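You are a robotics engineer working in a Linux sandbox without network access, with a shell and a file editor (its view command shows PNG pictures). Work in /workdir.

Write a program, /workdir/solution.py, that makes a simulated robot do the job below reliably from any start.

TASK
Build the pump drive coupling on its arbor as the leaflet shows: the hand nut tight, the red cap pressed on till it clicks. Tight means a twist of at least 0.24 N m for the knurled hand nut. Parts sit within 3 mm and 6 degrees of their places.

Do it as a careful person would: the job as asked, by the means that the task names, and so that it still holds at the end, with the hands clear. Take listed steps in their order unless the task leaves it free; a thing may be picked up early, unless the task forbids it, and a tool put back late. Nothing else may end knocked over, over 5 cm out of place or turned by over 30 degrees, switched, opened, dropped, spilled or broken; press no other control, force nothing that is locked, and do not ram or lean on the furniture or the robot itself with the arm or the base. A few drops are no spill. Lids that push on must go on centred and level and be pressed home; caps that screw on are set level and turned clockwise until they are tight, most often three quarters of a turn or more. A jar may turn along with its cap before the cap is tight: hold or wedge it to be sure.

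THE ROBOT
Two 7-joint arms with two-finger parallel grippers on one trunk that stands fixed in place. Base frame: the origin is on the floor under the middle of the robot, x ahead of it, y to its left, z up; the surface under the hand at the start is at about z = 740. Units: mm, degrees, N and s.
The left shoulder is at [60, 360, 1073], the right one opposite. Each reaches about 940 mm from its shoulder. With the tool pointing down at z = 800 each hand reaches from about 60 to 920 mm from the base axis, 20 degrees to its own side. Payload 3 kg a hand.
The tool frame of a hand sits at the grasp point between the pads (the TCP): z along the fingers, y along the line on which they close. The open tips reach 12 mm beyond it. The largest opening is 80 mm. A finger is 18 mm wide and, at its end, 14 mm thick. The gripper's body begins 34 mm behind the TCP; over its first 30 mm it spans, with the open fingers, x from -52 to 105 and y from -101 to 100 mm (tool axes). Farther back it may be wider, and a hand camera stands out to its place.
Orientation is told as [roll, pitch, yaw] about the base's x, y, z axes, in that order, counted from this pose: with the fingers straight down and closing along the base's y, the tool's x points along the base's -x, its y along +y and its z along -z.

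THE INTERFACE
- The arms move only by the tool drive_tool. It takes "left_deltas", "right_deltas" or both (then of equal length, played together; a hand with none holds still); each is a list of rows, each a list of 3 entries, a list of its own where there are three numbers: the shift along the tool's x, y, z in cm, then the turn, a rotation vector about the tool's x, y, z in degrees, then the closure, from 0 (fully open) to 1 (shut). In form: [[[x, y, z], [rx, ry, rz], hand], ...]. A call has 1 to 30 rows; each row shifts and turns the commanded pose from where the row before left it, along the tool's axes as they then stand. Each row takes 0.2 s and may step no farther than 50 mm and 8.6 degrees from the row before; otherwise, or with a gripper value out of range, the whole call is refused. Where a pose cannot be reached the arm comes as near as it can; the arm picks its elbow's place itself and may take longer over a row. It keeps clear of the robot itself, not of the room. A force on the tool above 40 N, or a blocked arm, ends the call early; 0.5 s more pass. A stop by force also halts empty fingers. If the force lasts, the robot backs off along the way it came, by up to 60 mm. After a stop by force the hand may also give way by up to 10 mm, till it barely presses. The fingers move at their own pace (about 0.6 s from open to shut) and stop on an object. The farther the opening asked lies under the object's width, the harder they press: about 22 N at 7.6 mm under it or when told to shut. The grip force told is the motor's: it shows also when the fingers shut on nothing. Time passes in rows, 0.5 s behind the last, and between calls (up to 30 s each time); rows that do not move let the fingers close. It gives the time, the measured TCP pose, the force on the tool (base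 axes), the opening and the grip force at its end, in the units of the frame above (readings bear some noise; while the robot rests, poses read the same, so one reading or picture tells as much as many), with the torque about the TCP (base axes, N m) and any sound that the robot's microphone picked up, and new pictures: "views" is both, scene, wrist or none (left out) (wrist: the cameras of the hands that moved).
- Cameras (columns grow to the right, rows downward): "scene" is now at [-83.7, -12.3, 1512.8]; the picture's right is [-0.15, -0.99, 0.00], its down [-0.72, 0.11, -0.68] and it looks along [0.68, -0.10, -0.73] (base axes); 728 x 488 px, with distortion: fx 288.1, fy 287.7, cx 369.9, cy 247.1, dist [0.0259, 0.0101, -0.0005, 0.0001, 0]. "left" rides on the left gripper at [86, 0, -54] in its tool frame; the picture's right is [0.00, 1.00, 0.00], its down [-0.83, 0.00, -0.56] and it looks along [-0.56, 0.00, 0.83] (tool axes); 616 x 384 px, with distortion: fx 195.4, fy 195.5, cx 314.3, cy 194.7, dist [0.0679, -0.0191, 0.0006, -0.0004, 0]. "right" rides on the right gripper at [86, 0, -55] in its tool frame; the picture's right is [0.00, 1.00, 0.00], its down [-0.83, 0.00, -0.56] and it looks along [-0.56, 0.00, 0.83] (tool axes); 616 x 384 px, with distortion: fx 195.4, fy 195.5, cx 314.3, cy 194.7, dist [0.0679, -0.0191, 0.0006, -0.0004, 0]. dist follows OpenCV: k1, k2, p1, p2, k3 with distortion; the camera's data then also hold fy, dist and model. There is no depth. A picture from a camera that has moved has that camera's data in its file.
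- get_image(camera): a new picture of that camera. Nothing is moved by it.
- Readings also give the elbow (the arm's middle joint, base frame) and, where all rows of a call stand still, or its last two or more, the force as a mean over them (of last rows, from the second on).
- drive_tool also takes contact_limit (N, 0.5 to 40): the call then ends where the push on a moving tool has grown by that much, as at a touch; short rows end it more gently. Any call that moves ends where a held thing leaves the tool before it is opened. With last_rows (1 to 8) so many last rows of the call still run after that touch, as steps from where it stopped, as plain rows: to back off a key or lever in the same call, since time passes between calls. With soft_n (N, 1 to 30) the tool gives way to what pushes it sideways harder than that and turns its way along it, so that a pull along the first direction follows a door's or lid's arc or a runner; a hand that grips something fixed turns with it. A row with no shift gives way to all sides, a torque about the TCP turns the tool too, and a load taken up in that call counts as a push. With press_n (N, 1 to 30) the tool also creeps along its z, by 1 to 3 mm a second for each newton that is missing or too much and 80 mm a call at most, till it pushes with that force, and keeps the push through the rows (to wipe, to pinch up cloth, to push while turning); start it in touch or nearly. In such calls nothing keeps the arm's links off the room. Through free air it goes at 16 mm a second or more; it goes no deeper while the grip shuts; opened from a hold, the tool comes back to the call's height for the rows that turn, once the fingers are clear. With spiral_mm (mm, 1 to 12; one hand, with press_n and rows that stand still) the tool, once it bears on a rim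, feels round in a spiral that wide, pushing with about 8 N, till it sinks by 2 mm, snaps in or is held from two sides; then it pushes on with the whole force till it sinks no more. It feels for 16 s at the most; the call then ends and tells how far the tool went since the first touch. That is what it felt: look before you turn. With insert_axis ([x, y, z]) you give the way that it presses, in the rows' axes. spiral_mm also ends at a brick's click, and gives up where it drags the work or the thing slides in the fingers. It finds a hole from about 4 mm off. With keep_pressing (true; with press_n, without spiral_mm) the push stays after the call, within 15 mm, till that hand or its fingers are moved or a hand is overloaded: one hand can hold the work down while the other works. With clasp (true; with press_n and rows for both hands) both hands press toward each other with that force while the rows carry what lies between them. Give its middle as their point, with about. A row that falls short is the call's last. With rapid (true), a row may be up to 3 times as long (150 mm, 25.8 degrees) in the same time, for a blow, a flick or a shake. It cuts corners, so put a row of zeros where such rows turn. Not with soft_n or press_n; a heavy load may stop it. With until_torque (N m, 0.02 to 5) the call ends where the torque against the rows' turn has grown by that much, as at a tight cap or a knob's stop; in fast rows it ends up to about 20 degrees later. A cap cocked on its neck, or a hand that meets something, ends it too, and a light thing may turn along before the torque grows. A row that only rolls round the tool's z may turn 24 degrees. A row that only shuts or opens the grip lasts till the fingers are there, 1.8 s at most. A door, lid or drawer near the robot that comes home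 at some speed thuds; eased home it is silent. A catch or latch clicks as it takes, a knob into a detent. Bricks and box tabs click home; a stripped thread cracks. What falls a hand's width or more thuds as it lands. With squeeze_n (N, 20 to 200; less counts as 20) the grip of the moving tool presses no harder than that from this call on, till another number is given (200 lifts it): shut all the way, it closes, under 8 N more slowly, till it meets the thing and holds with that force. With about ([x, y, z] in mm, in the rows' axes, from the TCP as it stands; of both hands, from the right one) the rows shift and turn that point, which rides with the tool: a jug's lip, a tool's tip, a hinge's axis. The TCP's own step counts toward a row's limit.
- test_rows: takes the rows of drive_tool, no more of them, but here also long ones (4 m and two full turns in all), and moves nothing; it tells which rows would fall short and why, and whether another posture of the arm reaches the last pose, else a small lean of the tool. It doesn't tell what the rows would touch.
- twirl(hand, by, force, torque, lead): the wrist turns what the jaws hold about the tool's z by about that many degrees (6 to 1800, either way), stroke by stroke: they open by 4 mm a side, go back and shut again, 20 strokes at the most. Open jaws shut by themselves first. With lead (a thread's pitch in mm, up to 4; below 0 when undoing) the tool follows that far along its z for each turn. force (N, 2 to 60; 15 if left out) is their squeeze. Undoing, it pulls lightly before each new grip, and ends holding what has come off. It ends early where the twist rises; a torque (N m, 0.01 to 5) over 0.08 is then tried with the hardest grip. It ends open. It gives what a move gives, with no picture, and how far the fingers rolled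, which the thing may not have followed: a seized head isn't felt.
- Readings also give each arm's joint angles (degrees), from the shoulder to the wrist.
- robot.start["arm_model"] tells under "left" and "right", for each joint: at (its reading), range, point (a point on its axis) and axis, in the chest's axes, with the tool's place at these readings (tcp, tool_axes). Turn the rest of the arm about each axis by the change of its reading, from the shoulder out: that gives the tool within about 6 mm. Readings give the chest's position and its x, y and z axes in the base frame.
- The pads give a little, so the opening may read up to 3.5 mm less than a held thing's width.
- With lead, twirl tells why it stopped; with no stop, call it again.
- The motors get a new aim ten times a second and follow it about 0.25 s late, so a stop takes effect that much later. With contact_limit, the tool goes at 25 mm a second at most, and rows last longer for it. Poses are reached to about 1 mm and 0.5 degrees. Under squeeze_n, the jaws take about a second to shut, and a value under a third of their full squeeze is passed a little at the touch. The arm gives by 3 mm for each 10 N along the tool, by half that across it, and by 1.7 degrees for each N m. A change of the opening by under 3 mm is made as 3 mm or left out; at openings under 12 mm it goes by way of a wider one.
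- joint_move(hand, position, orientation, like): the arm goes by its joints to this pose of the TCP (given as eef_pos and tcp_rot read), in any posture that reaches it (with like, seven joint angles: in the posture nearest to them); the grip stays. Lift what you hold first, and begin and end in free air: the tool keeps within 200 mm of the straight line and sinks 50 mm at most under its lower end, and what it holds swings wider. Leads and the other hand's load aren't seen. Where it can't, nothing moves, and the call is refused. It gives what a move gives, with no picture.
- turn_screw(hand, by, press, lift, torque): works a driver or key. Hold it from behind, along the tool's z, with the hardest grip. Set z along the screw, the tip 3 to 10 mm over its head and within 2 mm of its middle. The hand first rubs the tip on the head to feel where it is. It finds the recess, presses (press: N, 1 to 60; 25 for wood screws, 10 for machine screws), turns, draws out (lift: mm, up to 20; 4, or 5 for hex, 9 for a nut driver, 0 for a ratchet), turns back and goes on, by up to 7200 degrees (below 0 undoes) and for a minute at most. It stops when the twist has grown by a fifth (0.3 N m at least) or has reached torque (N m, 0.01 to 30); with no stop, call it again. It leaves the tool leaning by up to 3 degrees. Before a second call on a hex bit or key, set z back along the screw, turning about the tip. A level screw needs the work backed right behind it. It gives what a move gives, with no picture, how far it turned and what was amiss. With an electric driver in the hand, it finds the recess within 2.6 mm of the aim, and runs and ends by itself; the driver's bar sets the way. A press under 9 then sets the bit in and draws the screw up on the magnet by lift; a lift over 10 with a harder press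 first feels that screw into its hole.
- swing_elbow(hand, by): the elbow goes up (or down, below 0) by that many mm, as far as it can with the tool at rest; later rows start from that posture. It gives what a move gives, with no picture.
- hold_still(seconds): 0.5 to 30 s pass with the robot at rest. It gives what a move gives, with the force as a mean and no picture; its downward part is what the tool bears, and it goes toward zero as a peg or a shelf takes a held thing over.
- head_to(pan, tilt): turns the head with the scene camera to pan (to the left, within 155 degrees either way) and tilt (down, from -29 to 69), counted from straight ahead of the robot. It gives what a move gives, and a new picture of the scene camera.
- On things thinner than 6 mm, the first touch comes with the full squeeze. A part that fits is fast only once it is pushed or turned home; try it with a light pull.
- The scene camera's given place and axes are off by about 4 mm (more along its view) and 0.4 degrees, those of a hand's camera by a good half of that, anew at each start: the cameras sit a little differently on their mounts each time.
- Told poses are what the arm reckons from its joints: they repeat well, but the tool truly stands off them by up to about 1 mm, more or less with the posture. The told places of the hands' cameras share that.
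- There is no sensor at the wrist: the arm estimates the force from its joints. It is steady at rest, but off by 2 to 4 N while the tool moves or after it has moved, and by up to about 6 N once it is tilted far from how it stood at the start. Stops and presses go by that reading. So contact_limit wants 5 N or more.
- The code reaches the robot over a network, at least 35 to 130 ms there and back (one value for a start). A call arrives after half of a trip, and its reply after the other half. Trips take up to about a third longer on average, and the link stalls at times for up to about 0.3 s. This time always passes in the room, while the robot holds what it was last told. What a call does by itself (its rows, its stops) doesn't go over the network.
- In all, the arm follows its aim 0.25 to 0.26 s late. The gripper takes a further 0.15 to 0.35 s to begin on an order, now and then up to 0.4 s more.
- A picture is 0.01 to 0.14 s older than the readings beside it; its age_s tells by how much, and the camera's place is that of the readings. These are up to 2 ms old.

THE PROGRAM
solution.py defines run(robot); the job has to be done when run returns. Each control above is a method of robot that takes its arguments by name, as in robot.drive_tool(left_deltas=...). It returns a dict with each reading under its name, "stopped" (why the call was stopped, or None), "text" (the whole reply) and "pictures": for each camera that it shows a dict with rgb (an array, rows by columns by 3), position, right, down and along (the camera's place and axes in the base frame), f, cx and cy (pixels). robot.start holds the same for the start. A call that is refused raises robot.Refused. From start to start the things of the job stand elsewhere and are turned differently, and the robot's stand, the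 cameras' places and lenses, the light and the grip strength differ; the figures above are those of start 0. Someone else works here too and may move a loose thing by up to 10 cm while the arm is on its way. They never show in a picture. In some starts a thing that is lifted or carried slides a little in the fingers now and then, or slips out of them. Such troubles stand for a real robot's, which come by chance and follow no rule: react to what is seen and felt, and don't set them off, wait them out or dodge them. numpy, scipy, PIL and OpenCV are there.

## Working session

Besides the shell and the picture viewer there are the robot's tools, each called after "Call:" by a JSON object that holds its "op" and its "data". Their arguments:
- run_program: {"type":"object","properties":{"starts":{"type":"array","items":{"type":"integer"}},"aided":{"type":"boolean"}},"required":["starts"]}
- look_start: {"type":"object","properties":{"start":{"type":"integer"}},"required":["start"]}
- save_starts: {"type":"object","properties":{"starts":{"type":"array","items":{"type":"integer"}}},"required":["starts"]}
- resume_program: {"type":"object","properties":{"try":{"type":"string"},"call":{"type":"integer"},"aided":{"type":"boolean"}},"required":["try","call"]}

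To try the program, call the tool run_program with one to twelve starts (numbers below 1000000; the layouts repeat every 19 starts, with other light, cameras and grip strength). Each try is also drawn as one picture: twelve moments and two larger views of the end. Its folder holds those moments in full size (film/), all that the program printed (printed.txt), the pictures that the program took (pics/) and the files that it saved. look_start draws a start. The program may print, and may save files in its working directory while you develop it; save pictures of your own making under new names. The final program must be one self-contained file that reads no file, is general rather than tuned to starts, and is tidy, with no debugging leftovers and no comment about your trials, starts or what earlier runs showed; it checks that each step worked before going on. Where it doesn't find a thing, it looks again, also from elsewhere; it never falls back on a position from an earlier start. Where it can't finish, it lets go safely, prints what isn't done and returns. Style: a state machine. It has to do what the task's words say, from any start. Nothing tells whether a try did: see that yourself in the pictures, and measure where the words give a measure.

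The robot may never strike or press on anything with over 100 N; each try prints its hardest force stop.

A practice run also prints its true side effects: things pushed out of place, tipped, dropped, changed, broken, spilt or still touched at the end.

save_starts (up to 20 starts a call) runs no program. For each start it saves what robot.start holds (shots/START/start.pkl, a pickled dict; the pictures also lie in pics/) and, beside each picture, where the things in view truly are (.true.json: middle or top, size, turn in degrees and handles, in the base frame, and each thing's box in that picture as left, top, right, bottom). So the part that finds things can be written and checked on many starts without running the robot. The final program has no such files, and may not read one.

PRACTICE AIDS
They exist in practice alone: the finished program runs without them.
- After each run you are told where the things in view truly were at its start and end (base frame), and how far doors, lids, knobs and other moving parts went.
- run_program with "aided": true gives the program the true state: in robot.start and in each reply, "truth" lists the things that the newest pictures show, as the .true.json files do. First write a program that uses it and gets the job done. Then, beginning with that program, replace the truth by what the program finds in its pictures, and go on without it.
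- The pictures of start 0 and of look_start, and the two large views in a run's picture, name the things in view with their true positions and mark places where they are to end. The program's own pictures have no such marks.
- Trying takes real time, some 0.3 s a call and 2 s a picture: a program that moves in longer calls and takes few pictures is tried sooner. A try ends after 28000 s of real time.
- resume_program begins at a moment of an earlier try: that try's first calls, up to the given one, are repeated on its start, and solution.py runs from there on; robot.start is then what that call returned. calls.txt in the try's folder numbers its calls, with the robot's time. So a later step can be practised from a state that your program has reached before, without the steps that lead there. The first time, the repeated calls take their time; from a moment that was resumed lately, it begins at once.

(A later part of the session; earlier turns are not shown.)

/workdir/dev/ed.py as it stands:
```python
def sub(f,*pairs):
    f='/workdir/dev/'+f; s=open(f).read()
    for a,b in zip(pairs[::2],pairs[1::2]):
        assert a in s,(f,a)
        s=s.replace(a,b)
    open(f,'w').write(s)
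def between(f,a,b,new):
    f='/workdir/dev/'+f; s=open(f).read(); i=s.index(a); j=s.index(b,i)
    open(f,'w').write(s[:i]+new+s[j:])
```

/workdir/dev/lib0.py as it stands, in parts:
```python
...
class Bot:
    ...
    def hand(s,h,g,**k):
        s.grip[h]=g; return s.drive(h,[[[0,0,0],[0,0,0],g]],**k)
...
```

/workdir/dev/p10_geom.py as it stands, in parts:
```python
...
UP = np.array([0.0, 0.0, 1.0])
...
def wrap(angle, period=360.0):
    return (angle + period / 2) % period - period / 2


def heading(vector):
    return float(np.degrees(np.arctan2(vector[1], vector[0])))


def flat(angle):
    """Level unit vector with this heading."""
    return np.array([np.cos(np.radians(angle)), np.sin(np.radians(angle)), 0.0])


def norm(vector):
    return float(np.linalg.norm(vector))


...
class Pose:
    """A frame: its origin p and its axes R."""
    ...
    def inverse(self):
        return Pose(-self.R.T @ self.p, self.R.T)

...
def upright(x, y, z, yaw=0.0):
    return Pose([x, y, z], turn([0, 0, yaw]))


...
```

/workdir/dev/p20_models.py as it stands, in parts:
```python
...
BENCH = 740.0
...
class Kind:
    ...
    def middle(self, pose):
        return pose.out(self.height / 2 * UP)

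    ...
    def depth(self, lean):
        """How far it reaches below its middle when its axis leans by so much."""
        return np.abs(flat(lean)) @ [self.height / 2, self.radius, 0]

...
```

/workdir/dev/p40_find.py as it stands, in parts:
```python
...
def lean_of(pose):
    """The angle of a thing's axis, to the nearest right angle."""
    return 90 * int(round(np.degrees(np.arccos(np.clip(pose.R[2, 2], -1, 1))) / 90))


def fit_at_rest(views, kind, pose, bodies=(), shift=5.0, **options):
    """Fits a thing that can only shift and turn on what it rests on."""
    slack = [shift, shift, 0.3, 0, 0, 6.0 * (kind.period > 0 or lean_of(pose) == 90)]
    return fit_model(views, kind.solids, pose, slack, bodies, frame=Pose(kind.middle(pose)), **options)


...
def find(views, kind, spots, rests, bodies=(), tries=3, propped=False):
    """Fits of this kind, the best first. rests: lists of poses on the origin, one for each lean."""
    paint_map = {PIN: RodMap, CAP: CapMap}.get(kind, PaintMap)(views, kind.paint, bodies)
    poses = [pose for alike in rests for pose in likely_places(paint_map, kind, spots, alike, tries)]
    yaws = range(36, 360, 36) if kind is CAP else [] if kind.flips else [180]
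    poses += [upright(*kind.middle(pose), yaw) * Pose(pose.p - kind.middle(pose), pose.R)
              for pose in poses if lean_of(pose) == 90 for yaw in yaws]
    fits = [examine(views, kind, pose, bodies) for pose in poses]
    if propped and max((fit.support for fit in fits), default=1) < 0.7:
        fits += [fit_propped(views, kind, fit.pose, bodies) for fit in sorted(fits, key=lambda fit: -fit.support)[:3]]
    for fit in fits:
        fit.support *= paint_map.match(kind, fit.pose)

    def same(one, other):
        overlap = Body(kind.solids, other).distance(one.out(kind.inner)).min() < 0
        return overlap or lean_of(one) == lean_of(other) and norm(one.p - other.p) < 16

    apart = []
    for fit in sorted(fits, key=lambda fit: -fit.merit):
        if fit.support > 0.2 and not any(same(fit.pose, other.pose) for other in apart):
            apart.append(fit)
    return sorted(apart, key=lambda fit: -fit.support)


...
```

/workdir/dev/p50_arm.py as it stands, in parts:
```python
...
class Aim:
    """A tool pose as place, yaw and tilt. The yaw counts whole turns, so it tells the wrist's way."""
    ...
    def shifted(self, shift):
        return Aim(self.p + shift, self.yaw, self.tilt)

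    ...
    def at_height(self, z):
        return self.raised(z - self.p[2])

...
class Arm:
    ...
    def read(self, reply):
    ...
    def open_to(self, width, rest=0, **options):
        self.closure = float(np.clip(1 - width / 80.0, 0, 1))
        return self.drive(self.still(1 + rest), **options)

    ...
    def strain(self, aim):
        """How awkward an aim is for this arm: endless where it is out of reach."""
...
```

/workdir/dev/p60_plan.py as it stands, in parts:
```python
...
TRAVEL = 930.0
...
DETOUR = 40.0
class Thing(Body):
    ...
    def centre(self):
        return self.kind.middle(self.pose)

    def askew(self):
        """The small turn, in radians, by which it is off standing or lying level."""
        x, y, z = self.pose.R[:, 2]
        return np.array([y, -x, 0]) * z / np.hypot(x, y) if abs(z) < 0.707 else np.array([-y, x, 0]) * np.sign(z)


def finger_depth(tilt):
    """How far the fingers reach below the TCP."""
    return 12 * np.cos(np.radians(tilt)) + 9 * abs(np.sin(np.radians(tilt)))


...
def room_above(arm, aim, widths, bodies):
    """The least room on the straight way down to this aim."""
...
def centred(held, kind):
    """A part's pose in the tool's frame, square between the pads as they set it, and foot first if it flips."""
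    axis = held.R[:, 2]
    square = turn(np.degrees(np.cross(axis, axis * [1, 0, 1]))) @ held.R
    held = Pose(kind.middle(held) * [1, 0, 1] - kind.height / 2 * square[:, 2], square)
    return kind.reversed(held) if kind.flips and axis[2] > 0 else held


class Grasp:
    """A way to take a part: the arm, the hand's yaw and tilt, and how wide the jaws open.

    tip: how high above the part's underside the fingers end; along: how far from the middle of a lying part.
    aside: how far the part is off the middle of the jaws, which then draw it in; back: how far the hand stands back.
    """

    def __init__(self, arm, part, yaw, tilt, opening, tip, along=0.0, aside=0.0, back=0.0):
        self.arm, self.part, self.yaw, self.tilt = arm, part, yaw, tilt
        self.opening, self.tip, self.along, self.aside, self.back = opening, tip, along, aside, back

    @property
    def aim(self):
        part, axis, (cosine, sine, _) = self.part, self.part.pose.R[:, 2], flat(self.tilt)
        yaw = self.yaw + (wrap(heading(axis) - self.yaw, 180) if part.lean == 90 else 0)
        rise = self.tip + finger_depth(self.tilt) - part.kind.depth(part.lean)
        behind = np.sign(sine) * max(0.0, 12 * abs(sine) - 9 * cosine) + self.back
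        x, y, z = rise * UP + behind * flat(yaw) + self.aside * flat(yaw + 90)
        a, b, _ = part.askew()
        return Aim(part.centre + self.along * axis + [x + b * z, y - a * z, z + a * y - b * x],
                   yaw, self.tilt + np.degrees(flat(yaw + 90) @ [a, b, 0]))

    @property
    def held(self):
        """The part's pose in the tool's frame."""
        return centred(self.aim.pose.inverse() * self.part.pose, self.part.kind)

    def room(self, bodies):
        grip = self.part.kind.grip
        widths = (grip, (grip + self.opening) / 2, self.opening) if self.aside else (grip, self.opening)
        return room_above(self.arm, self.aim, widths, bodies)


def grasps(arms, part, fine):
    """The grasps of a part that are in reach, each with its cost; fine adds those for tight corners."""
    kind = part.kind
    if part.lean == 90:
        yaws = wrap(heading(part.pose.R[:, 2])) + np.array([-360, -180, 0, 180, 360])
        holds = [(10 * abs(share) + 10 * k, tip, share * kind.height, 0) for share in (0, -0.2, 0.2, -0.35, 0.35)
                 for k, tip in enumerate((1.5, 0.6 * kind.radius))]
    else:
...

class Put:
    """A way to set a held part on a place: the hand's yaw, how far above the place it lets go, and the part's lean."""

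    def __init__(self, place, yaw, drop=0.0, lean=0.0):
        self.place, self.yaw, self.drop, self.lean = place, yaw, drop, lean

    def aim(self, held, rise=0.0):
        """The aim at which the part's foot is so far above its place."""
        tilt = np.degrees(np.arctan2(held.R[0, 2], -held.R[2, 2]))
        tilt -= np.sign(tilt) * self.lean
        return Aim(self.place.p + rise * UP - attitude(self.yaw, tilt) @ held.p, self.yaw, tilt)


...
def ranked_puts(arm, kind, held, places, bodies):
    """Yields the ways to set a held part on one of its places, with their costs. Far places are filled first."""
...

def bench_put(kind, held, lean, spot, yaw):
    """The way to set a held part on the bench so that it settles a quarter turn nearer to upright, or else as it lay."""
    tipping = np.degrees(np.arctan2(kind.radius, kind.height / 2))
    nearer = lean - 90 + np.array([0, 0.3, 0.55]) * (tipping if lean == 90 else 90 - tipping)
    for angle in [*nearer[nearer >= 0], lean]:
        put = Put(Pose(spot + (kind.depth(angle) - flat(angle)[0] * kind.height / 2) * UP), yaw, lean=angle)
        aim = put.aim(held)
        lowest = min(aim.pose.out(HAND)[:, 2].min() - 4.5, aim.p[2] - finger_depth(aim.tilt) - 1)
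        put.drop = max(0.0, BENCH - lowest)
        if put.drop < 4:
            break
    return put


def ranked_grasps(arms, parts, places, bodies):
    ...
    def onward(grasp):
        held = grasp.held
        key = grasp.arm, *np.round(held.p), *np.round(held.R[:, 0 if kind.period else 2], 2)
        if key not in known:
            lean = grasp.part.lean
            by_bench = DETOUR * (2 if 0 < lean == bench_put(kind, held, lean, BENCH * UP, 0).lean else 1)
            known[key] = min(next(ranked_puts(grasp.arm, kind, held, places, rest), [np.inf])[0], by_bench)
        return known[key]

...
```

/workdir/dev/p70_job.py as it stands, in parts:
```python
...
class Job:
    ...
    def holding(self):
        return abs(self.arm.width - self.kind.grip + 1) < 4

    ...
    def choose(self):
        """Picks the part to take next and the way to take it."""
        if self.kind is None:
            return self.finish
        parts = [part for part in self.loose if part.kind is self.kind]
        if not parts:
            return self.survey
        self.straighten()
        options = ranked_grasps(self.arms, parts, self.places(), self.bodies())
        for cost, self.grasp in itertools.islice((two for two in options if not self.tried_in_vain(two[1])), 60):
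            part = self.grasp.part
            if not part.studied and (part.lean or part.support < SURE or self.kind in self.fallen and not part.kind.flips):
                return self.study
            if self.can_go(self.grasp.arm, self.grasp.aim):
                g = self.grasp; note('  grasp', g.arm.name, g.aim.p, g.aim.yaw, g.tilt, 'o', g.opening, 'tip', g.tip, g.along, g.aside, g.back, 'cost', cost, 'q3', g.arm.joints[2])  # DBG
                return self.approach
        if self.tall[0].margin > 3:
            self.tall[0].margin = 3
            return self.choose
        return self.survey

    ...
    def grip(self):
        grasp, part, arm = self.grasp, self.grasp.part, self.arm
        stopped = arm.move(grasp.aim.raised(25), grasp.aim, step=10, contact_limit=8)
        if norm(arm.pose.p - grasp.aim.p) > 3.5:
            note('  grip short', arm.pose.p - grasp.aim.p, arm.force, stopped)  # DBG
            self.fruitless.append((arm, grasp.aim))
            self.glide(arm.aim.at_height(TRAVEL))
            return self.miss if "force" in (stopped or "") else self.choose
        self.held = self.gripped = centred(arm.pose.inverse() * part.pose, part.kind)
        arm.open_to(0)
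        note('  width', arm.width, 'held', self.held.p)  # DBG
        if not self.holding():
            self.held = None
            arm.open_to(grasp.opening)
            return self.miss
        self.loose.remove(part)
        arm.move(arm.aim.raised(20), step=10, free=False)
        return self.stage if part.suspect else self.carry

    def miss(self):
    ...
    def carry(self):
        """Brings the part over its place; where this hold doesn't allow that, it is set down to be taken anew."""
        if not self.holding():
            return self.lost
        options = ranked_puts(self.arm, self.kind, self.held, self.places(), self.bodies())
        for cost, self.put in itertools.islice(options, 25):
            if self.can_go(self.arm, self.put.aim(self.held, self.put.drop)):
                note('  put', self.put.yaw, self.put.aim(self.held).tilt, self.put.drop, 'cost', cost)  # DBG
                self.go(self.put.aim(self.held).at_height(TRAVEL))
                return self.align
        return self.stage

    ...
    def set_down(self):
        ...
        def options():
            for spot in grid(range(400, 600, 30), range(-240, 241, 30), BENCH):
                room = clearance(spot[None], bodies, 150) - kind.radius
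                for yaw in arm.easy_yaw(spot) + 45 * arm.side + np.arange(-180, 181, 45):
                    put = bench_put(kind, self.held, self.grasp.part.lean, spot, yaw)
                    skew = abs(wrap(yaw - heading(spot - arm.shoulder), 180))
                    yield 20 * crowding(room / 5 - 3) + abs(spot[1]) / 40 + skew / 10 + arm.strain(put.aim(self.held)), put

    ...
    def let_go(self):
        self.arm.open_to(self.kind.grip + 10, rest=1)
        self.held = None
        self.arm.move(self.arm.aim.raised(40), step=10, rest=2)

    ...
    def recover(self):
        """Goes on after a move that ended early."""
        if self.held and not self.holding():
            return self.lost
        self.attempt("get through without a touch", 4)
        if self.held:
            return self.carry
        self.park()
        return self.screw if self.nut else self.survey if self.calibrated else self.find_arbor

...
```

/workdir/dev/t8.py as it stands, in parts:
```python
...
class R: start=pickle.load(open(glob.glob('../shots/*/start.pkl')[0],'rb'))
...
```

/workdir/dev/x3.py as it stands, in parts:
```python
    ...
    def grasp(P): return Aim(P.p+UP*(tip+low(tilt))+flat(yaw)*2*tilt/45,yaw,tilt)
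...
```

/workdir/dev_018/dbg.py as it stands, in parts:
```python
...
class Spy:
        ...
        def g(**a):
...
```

Call:
{"op": "run_program", "data": {"starts": [40,41,47,38,46,34], "aided": true}}

```text
start 40: the program ran to its end; ended at 866 s after 381 calls; force stops 0; side effects: none; picture: runs/032_start40/film.png
truly, at the start (base frame, mm): drive pin middle [757.0, 47.0, 762.0], turned 89.0 degrees; coupling bush middle [680.0, -341.0, 757.0], turned -133.0 degrees; drive pin middle [756.0, 13.0, 762.0], turned -37.0 degrees; coupling bush middle [573.0, -290.0, 757.0], turned -111.0 degrees; drive pin middle [570.0, 137.0, 762.0], turned 133.0 degrees; coupling bush middle [789.0, -252.0, 757.0], turned 0.0 degrees; drive pin middle [788.0, 124.0, 762.0], turned -86.0 degrees; coupling bush middle [783.0, -379.0, 757.0], turned -70.0 degrees; square-bore drive hub middle [836.0, 267.0, 753.0], turned -60.0 degrees; spacer collar middle [590.0, 83.0, 745.0], turned -165.0 degrees; pump-side hub middle [428.0, -91.0, 756.0], turned -134.0 degrees; thrust washer middle [501.0, -370.0, 754.0], turned -60.0 degrees; knurled hand nut middle [658.0, -278.0, 748.0], turned 156.0 degrees; thread guard cap middle [454.0, 85.0, 747.0], turned 34.0 degrees; washer stand middle [501.0, -370.0, 746.0], turned -60.0 degrees; pin rack middle [725.0, 190.0, 750.0], turned -90.0 degrees
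truly, at the end (base frame, mm): drive pin middle [609.0, -91.0, 788.0], turned 144.0 degrees; coupling bush middle [662.0, -39.0, 793.0], turned -152.0 degrees; drive pin middle [661.0, -91.0, 788.0], turned 64.0 degrees; coupling bush middle [661.0, -92.0, 793.0], turned 149.0 degrees; drive pin middle [662.0, -39.0, 788.0], turned 63.0 degrees; coupling bush middle [609.0, -90.0, 793.0], turned 175.0 degrees; drive pin middle [610.0, -38.0, 788.0], turned -154.0 degrees; coupling bush middle [609.0, -38.0, 793.0], turned -50.0 degrees; square-bore drive hub middle [635.0, -65.0, 777.0], turned 89.0 degrees; spacer collar middle [635.0, -65.0, 795.0], turned 175.0 degrees; pump-side hub middle [635.0, -65.0, 816.0], turned -92.0 degrees; thrust washer middle [635.0, -65.0, 834.0], turned 13.0 degrees; knurled hand nut middle [635.0, -65.0, 844.0], turned 101.0 degrees; thread guard cap middle [635.0, -65.0, 863.0], turned 20.0 degrees
The coupling is built.

start 41: the program ran to its end; ended at 1080 s after 478 calls; force stops 0; side effects: none; picture: runs/032_start41/film.png
truly, at the start (base frame, mm): drive pin middle [632.0, 62.0, 762.0], turned -21.0 degrees; coupling bush middle [772.0, -165.0, 757.0], turned -131.0 degrees; drive pin middle [701.0, 61.0, 762.0], turned -102.0 degrees; coupling bush middle [708.0, -291.0, 757.0], turned 6.0 degrees; drive pin middle [574.0, 355.0, 762.0], turned 177.0 degrees; coupling bush middle [795.0, -344.0, 757.0], turned 18.0 degrees; drive pin middle [631.0, 100.0, 762.0], turned 66.0 degrees; coupling bush middle [791.0, -412.0, 757.0], turned -135.0 degrees; square-bore drive hub middle [524.0, 29.0, 753.0], turned 54.0 degrees; spacer collar middle [543.0, 244.0, 745.0], turned 135.0 degrees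; pump-side hub middle [515.0, -211.0, 756.0], turned -157.0 degrees; thrust washer middle [702.0, -420.0, 754.0], turned -76.0 degrees; knurled hand nut middle [743.0, -228.0, 748.0], turned 120.0 degrees; thread guard cap middle [665.0, 132.0, 747.0], turned -151.0 degrees; washer stand middle [702.0, -420.0, 746.0], turned -76.0 degrees
truly, at the end (base frame, mm): drive pin middle [712.0, -91.0, 788.0], turned 161.0 degrees; coupling bush middle [659.0, -92.0, 793.0], turned -53.0 degrees; drive pin middle [659.0, -40.0, 788.0], turned 160.0 degrees; coupling bush middle [712.0, -91.0, 793.0], turned -84.0 degrees; drive pin middle [711.0, -39.0, 788.0], turned -100.0 degrees; coupling bush middle [659.0, -40.0, 793.0], turned 33.0 degrees; drive pin middle [660.0, -92.0, 788.0], turned 58.0 degrees; coupling bush middle [710.0, -38.0, 793.0], turned -168.0 degrees; square-bore drive hub middle [685.0, -65.0, 777.0], turned 1.0 degrees; pump-side hub middle [685.0, -65.0, 816.0], turned -89.0 degrees; thrust washer middle [686.0, -65.0, 834.0], turned 9.0 degrees; knurled hand nut middle [685.0, -65.0, 844.0], turned 81.0 degrees; thread guard cap middle [685.0, -65.0, 863.0], turned -172.0 degrees
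The coupling is built.

start 47: the program ran to its end; ended at 880 s after 372 calls; force stops 0; side effects: none; picture: runs/032_start47/film.png
truly, at the start (base frame, mm): drive pin middle [635.0, 257.0, 762.0], turned -137.0 degrees; coupling bush middle [770.0, -59.0, 757.0], turned -99.0 degrees; drive pin middle [645.0, 210.0, 762.0], turned -146.0 degrees; coupling bush middle [647.0, -369.0, 757.0], turned 47.0 degrees; drive pin middle [773.0, 110.0, 762.0], turned 70.0 degrees; coupling bush middle [857.0, -341.0, 757.0], turned 39.0 degrees; drive pin middle [730.0, 118.0, 762.0], turned 138.0 degrees; coupling bush middle [574.0, -292.0, 757.0], turned -18.0 degrees; square-bore drive hub middle [549.0, 430.0, 753.0], turned 69.0 degrees; spacer collar middle [488.0, 125.0, 745.0], turned -130.0 degrees; pump-side hub middle [465.0, -83.0, 756.0], turned -135.0 degrees; thrust washer middle [675.0, -261.0, 754.0], turned -116.0 degrees; knurled hand nut middle [824.0, -173.0, 748.0], turned -64.0 degrees; thread guard cap middle [807.0, 381.0, 747.0], turned 99.0 degrees; washer stand middle [675.0, -261.0, 746.0], turned -116.0 degrees; pin rack middle [725.0, 340.0, 750.0], turned -90.0 degrees
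truly, at the end (base frame, mm): drive pin middle [661.0, 111.0, 788.0], turned -47.0 degrees; coupling bush middle [662.0, 111.0, 793.0], turned 101.0 degrees; coupling bush middle [609.0, 111.0, 793.0], turned 143.0 degrees; drive pin middle [609.0, 111.0, 788.0], turned -105.0 degrees; coupling bush middle [609.0, 59.0, 793.0], turned 99.0 degrees; drive pin middle [609.0, 58.0, 788.0], turned 158.0 degrees; coupling bush middle [661.0, 58.0, 793.0], turned -97.0 degrees; square-bore drive hub middle [635.0, 85.0, 777.0], turned 0.0 degrees; pump-side hub middle [635.0, 85.0, 816.0], turned -91.0 degrees; thrust washer middle [635.0, 85.0, 834.0], turned 8.0 degrees; knurled hand nut middle [635.0, 85.0, 844.0], turned -70.0 degrees; thread guard cap middle [635.0, 85.0, 863.0], turned 78.0 degrees
The coupling is built.

start 38: the program ran to its end; ended at 1258 s after 575 calls; force stops 0; side effects: none; picture: runs/032_start38/film.png
truly, at the start (base frame, mm): drive pin middle [761.0, -117.0, 762.0], turned -132.0 degrees; coupling bush middle [554.0, -218.0, 757.0], turned 105.0 degrees; drive pin middle [662.0, 15.0, 762.0], turned -90.0 degrees; coupling bush middle [749.0, -57.0, 757.0], turned 65.0 degrees; drive pin middle [627.0, 174.0, 762.0], turned -58.0 degrees; coupling bush middle [827.0, -422.0, 757.0], turned -90.0 degrees; drive pin middle [464.0, -88.0, 762.0], turned -160.0 degrees; coupling bush middle [486.0, -396.0, 757.0], turned -148.0 degrees; square-bore drive hub middle [557.0, 62.0, 753.0], turned 66.0 degrees; spacer collar middle [639.0, 235.0, 745.0], turned 168.0 degrees; pump-side hub middle [682.0, -439.0, 756.0], turned -179.0 degrees; thrust washer middle [642.0, -346.0, 754.0], turned -85.0 degrees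; knurled hand nut middle [661.0, -275.0, 748.0], turned 8.0 degrees; thread guard cap middle [785.0, 229.0, 747.0], turned -105.0 degrees; washer stand middle [642.0, -346.0, 746.0], turned -85.0 degrees; pin rack middle [725.0, 140.0, 750.0], turned -90.0 degrees
truly, at the end (base frame, mm): drive pin middle [609.0, -140.0, 788.0], turned -73.0 degrees; coupling bush middle [662.0, -141.0, 793.0], turned 15.0 degrees; coupling bush middle [724.0, -163.0, 752.0], turned -15.0 degrees; drive pin middle [610.0, -88.0, 788.0], turned 150.0 degrees; coupling bush middle [610.0, -88.0, 793.0], turned -141.0 degrees; coupling bush middle [662.0, -88.0, 793.0], turned -158.0 degrees; square-bore drive hub middle [635.0, -114.0, 777.0], turned 0.0 degrees; spacer collar middle [635.0, -115.0, 795.0], turned 124.0 degrees; pump-side hub middle [682.0, -439.0, 756.0], turned -179.0 degrees; thrust washer middle [642.0, -346.0, 754.0], turned -85.0 degrees; knurled hand nut middle [661.0, -275.0, 748.0], turned 8.0 degrees; thread guard cap middle [785.0, 229.0, 747.0], turned -105.0 degrees
Not done: bush, pump hub, washer, nut, cap (8 tries to find the part where a hand can take it failed).

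start 46: the program ran to its end; ended at 791 s after 355 calls; force stops 0; side effects: none; picture: runs/032_start46/film.png
truly, at the start (base frame, mm): drive pin middle [892.0, 210.0, 762.0], turned 112.0 degrees; coupling bush middle [781.0, -26.0, 757.0], turned -125.0 degrees; drive pin middle [674.0, 110.0, 762.0], turned -8.0 degrees; coupling bush middle [725.0, -18.0, 757.0], turned 39.0 degrees; drive pin middle [516.0, 276.0, 762.0], turned -106.0 degrees; coupling bush middle [494.0, -100.0, 757.0], turned 15.0 degrees; drive pin middle [628.0, 92.0, 762.0], turned -161.0 degrees; coupling bush middle [688.0, -462.0, 757.0], turned 98.0 degrees; square-bore drive hub middle [488.0, 144.0, 753.0], turned 108.0 degrees; spacer collar middle [539.0, -23.0, 745.0], turned 11.0 degrees; pump-side hub middle [694.0, -284.0, 756.0], turned 29.0 degrees; thrust washer middle [487.0, -377.0, 754.0], turned -53.0 degrees; knurled hand nut middle [512.0, -218.0, 748.0], turned -158.0 degrees; thread guard cap middle [592.0, 87.0, 747.0], turned 140.0 degrees; pin rack middle [725.0, 190.0, 750.0], turned -90.0 degrees; washer stand middle [487.0, -377.0, 746.0], turned -53.0 degrees
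truly, at the end (base frame, mm): drive pin middle [610.0, -38.0, 788.0], turned 92.0 degrees; coupling bush middle [610.0, -38.0, 793.0], turned -140.0 degrees; coupling bush middle [608.0, -90.0, 793.0], turned 109.0 degrees; drive pin middle [608.0, -90.0, 788.0], turned -169.0 degrees; coupling bush middle [661.0, -92.0, 793.0], turned -63.0 degrees; drive pin middle [662.0, -39.0, 788.0], turned 100.0 degrees; coupling bush middle [662.0, -40.0, 793.0], turned 118.0 degrees; square-bore drive hub middle [635.0, -65.0, 777.0], turned -1.0 degrees; pump-side hub middle [635.0, -65.0, 816.0], turned 87.0 degrees; thrust washer middle [635.0, -66.0, 834.0], turned 11.0 degrees; knurled hand nut middle [635.0, -65.0, 844.0], turned 134.0 degrees; thread guard cap middle [635.0, -65.0, 863.0], turned 133.0 degrees
The coupling is built.

start 34: the program ran to its end; ended at 785 s after 362 calls; force stops 0; side effects: none; picture: runs/032_start34/film.png
truly, at the start (base frame, mm): drive pin middle [792.0, 210.0, 762.0], turned 116.0 degrees; coupling bush middle [946.0, -374.0, 757.0], turned 55.0 degrees; drive pin middle [599.0, 58.0, 762.0], turned 175.0 degrees; coupling bush middle [772.0, -88.0, 757.0], turned -95.0 degrees; drive pin middle [658.0, 36.0, 762.0], turned 34.0 degrees; coupling bush middle [782.0, -398.0, 757.0], turned 39.0 degrees; drive pin middle [621.0, 210.0, 762.0], turned 173.0 degrees; coupling bush middle [633.0, -304.0, 757.0], turned -100.0 degrees; square-bore drive hub middle [430.0, 45.0, 753.0], turned -76.0 degrees; spacer collar middle [427.0, 156.0, 745.0], turned -160.0 degrees; pump-side hub middle [487.0, -281.0, 756.0], turned -149.0 degrees; thrust washer middle [578.0, -458.0, 754.0], turned -85.0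 degrees; knurled hand nut middle [760.0, -160.0, 748.0], turned -105.0 degrees; thread guard cap middle [783.0, 139.0, 747.0], turned -88.0 degrees; inlet dust cap middle [625.0, 460.0, 748.0], turned -90.0 degrees; inlet dust cap middle [565.0, 460.0, 748.0], turned -90.0 degrees
truly, at the end (base frame, mm): drive pin middle [609.0, -89.0, 788.0], turned 76.0 degrees; coupling bush middle [609.0, -142.0, 793.0], turned 119.0 degrees; drive pin middle [661.0, -89.0, 788.0], turned 95.0 degrees; coupling bush middle [609.0, -88.0, 793.0], turned -120.0 degrees; drive pin middle [661.0, -141.0, 788.0], turned -126.0 degrees; coupling bush middle [662.0, -141.0, 793.0], turned -91.0 degrees; coupling bush middle [661.0, -89.0, 793.0], turned -120.0 degrees; square-bore drive hub middle [635.0, -115.0, 777.0], turned -90.0 degrees; pump-side hub middle [635.0, -115.0, 816.0], turned -90.0 degrees; thrust washer middle [635.0, -116.0, 834.0], turned -13.0 degrees; knurled hand nut middle [635.0, -115.0, 844.0], turned -128.0 degrees; thread guard cap middle [635.0, -115.0, 863.0], turned -67.0 degrees
The coupling is built.
```

```bash
cd /workdir; python3 dev/tl.py 032_start38 6000; grep -n "DROP\|doubt" runs/032*/log.txt | cut -c1-170
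```

```text
032_start38 
#drive hub FIND_ARBOR g(r y150 t45 c15) p(t45) ih([1.57 -2.06 -5.29] 0.27 0.84 239 err [1.8 -0.1 -0.5] tilt 0 yaw -0.2) insp 
#collar g(l y-70 t0 c16) drop RECOVER LOST SURVEY g(l y-70 t0 c16) insp 
#pin g(r y80 t15 c8) sp>2.5 insp 
#pin g(r y120 t15 c11) insp 
#pin g(l y-60 t15 c11) insp 
#pin g(l y-210 t30 c24) p(t30) insp 
#bush g(r y40 t15 c8) insp 
#bush g(r y60 t15 c9) insp 
#bush g(r y-10 t15 c17) drop RECOVER LOST SURVEY s(0.85 e1 t90) T(bush [724, -163, 752] 90) g(r y200 t15 c17) insp 
#bush SURVEY s(0.83 e1 t90) SURVEY s(0.82 e1 t90) SURVEY s(0.81 e1 t90) SURVEY s(0.76 e1 t90) SURVEY s(0.78 e1 t90) SURVEY s(0.86 e1 t90) SURVEY s(0.78 e1 t90) SURVEY s(0.74 e1 t90) SURVEY
runs/032_start34/log.txt:166:  doubt [1.9  0.57 8.68] 0.72
runs/032_start38/log.txt:81:   DROP at [637.6, 220.1, 930.1] [599.4, -370.4, 1279.2]
runs/032_start38/log.txt:213:  doubt [-4.64  0.37  2.43] 0.67
runs/032_start38/log.txt:329:   DROP at [598.7, 369.3, 1280.1] [750.1, -57.4, 928.3]
runs/032_start40/log.txt:207:  doubt [-1.42  0.34  8.8 ] 0.65
runs/032_start41/log.txt:52:   DROP at [524.4, 26.6, 789.4] [599.4, -369.2, 1280.0]
runs/032_start41/log.txt:56:   DROP at [524.2, 26.5, 794.5] [599.3, -369.2, 1280.2]
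runs/032_start41/log.txt:293:  doubt [-5.78  2.36 19.05] 0.64
runs/032_start47/log.txt:185:  doubt [-4.53  0.23  1.26] 0.66
```

View /workdir/runs/032_start38/film.png

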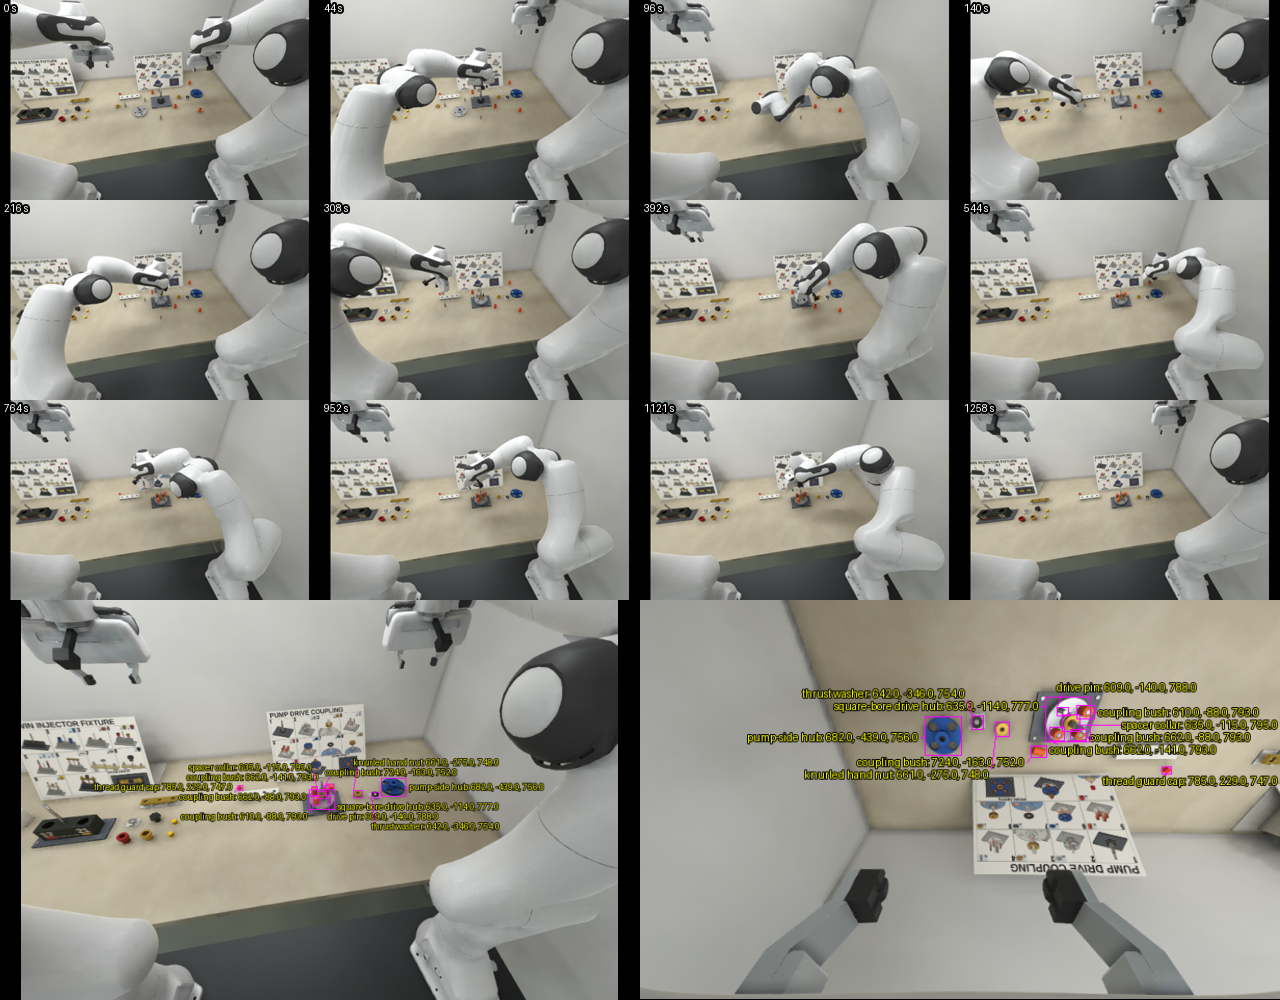

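```bash
cd /workdir/dev; cat ed.py; cat > /tmp/e.py <<'E'
from ed import *
f='p60_plan.py'
between(f,'class Grasp:','class Put:','''class Grasp:
    """A way to take a part: the arm, the hand's yaw and tilt, and how much wider than the part the jaws open.

    tip: how high above the part's underside the fingers end; along: how far from the middle of a lying part.
    aside: how far the part is off the middle of the jaws, which then draw it in; back: how far the hand stands back.
    skew: how far the jaws are turned from square to a lying part; such a hold only serves to fetch it into the open.
    """

    def __init__(self, arm, part, yaw, tilt, tip, along=0.0, back=0.0, skew=0.0, spare=0.0, aside=0.0):
        self.arm, self.part, self.yaw, self.tilt = arm, part, yaw, tilt
        self.tip, self.along, self.back, self.skew, self.aside = tip, along, back, skew, aside
        self.opening = np.abs(flat(skew)) @ [part.kind.grip, part.kind.height, 0] + spare

    @property
    def aim(self):
        part, axis, (cosine, sine, _) = self.part, self.part.pose.R[:, 2], flat(self.tilt)
        yaw = self.yaw + self.skew + (wrap(heading(axis) - self.yaw, 180) if part.lean == 90 else 0)
        rise = self.tip + finger_depth(self.tilt) - part.kind.depth(part.lean)
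        behind = np.sign(sine) * max(0.0, 12 * abs(sine) - 9 * cosine) + self.back
        x, y, z = rise * UP + behind * flat(yaw) + self.aside * flat(yaw + 90)
        a, b, _ = part.askew()
        return Aim(part.centre + self.along * axis + [x + b * z, y - a * z, z + a * y - b * x],
                   yaw, self.tilt + np.degrees(flat(yaw + 90) @ [a, b, 0]))

    def hold(self, hand):
        """The part's pose in the tool's frame once the jaws have shut on it there."""
        part = self.part
        return centred(hand.inverse() * spun(part.kind, part.pose, self.skew), part.kind)

    def holds(self, width):
        """Tells whether jaws that stand so wide can have the part between them."""
        sizes = (self.part.kind.grip, self.part.kind.height)[:1 + bool(self.skew)]
        return min(sizes) - 5 < width < norm(sizes) + 3

    def room(self, bodies):
        shut = self.part.kind.grip
        widths = (shut, (shut + self.opening) / 2, self.opening) if self.aside or self.skew else (shut, self.opening)
        return room_above(self.arm, self.aim, widths, bodies)


def grasps(arms, part, fine):
    """The grasps of a part that are in reach, each with its cost; fine adds those for tight corners."""
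    kind = part.kind
    if part.lean == 90:
        yaws = wrap(heading(part.pose.R[:, 2])) + np.array([-360, -180, 0, 180, 360])
        holds = [(10 * abs(share), dict(along=share * kind.height)) for share in (0, -0.2, 0.2, -0.35, 0.35)]
        holds += fine * [(abs(wrap(skew, 90)) / 3 + 2 * back, dict(skew=skew, back=back))
                         for skew in range(-75, 91, 15) if skew for back in (0, 5)]
        holds = [(cost + 10 * k, dict(hold, tip=tip)) for cost, hold in holds
                 for k, tip in enumerate((1.5, 0.6 * kind.radius))]
    else:
        yaws = range(-270, 271, 5 if fine else 10)
        floor = BENCH + 0.5 - part.centre[2] + kind.height / 2
        holds = [(7 * k + 2 * back, dict(tip=tip, back=back)) for k, tip in enumerate(kind.tips) if tip > floor
                 for back in (0, 4)[:1 + fine]]
    tilts = (-22, -8, 8, 22, 38, 45, 49, 53) if fine else (-15, 0, 15, 30, 45, 52)
    jaws = [(0, 22, 0), (4, 12, 0)] + fine * [(10, 8, 0), (12, 32, -11), (12, 32, 11), (16, 56, -24), (16, 56, 24)]
    for tilt, arm, yaw, (hold_cost, hold) in itertools.product(tilts, arms, yaws, holds):
        snug = Grasp(arm, part, yaw, tilt, **hold)
        aim = snug.aim
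        slant = abs(part.pose.R[:, 2] @ flat(aim.yaw - snug.skew + 90)) * kind.radius
        cost = hold_cost + 0.16 * abs(tilt) + 7 * (tilt < 0) + 4 * (tilt > 50) + slant ** 2 + arm.strain(aim)
        if cost < np.inf and slant < 6 and arm.strain(aim.at_height(TRAVEL)) < np.inf:
            for jaw_cost, spare, aside in jaws:
                if snug.opening + spare <= 80:
                    yield cost + jaw_cost, Grasp(arm, part, yaw, tilt, spare=spare, aside=aside, **hold)


''')
sub(f,'''def bench_put(kind, held, lean, spot, yaw):
    """The way to set a held part on the bench so that it settles a quarter turn nearer to upright, or else as it lay."""
    tipping''','''def bench_put(grasp, held, spot, yaw):
    """The way to set a held part on the bench so that it settles a quarter turn nearer upright, or else as it lay."""
    kind, lean = grasp.part.kind, grasp.part.lean
    tipping''',
'''    for angle in [*nearer[nearer >= 0], lean]:''','''    for angle in [lean] if grasp.skew else [*nearer[nearer >= 0], lean]:''',
'''        held = grasp.held
        key''','''        if grasp.skew:
            return 2 * DETOUR
        held = grasp.hold(grasp.aim.pose)
        key''',
'''            lean = grasp.part.lean
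            by_bench = DETOUR * (2 if 0 < lean == bench_put(kind, held, lean, BENCH * UP, 0).lean else 1)
''','''            by_bench = DETOUR * (2 if 0 < grasp.part.lean == bench_put(grasp, held, BENCH * UP, 0).lean else 1)
''')
f='p40_find.py'
sub(f,'''    poses += [upright(*kind.middle(pose), yaw) * Pose(pose.p - kind.middle(pose), pose.R)
              for pose in poses if lean_of(pose) == 90 for yaw in yaws]
''','''    poses += [spun(kind, pose, yaw) for pose in poses if lean_of(pose) == 90 for yaw in yaws]
''','''def fit_at_rest(''','''def spun(kind, pose, angle):
    """A thing's pose, turned on the bench about its middle."""
    return upright(*kind.middle(pose), angle) * pose.shifted(-kind.middle(pose))


def fit_at_rest(''')
f='p70_job.py'
sub(f,'''        return abs(self.arm.width - self.kind.grip + 1) < 4''','''        return self.grasp.holds(self.arm.width)''',
'''centred(arm.pose.inverse() * part.pose, part.kind)''','''grasp.hold(arm.pose)''',
'''        return self.stage if part.suspect else self.carry
''','''        return self.carry
''',
'''            return self.lost
        options = ranked_puts(''','''            return self.lost
        if self.grasp.skew or self.grasp.part.suspect:
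            return self.stage
        options = ranked_puts(''',
'''bench_put(kind, self.held, self.grasp.part.lean, spot, yaw)''','''bench_put(self.grasp, self.held, spot, yaw)''',
'''self.arm.open_to(self.kind.grip + 10, rest=1)''','''self.arm.open_to(self.arm.width + 11, rest=1)''',
"""g.along, g.aside, g.back, 'cost'""","""g.along, g.aside, g.back, 'sk', g.skew, 'cost'""")
sub('t8.py','g.held','g.hold(g.aim.pose)') if False else None
s=open('t8.py').read().replace('g.held','g.hold(g.aim.pose)'); open('t8.py','w').write(s)
E
PYTHONPATH=. python3 /tmp/e.py; cd ..; ./mk.sh; grep -n "\.held\b" dev/p60*.py dev/x6.py dev/tl.py | head; cat dev/t12.py | head -40; cat dev/x6.py
```

```text
def sub(f,*pairs):
    f='/workdir/dev/'+f; s=open(f).read()
    for a,b in zip(pairs[::2],pairs[1::2]):
        assert a in s,(f,a)
        s=s.replace(a,b)
    open(f,'w').write(s)
def between(f,a,b,new):
    f='/workdir/dev/'+f; s=open(f).read(); i=s.index(a); j=s.index(b,i)
    open(f,'w').write(s[:i]+new+s[j:])
from t8 import *
n=int(sys.argv[1]); A,tall,things=world(n)
for kind in [KS[k] for k in sys.argv[2:]]:
    stack=[Thing(ARBOR,Pose(A),margin=1)]
    for k in ORDER[:ORDER.index(kind)]:
        pl=places_for(k,A,stack)[0]; stack.append(Thing(k,pl if k is not NUT else pl.raised(-10.5),margin=1))
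    H=[t for t in things if t.kind in (RACK,STAND)]
    for gap in (6,12,25,50):
        row=[]
        for y in (-200,-100,0,100,200):
            p=tall[0].pose.out([-gap-kind.radius,y,0]); part=Thing(kind,Pose(p)); t0=time.time()
            c,g=next(ranked_grasps(arms,[part],places_for(kind,A,stack),tall+stack+H+[part]),(np.inf,None))
            row.append(f"{p[0]:.0f},{p[1]:.0f}: "+(f"{g.arm.name[0]}{g.tilt} y{g.yaw} a{g.aside} c{c:.0f}" if g else 'NONE')+f' {time.time()-t0:.0f}s')
        print(kind.name,gap,' | '.join(row),flush=True)

class DropJob(Job):
    def carry(self):
        if self.holding() and len(self.stack) in DROPS and self.count('dropped')<DROPS[len(self.stack)]:
            a=self.arm; f=RNG.uniform(0,0.6)
            a.move(a.aim.at_height(TRAVEL))
            end=Aim(self.arbor.pose.p,a.aim.yaw,a.aim.tilt).at_height(TRAVEL); mid=a.aim.toward(end,f); mid.tilt+=RNG.uniform(20,60)*(abs(mid.tilt)<30)
            a.move(mid); a.closure=0.0; a.move(mid.toward(end,0.25),step=15,rest=3); log('   DROP (test) at',mid.p)
            return self.lost
        return Job.carry(self)
def run(robot):
    global RNG,DROPS
    RNG=np.random.default_rng(int(abs(robot.start['left_eef_pos'][0])*10))
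    DROPS={11:1,12:1,13:1}
    DropJob(Spy(robot)).run()
```

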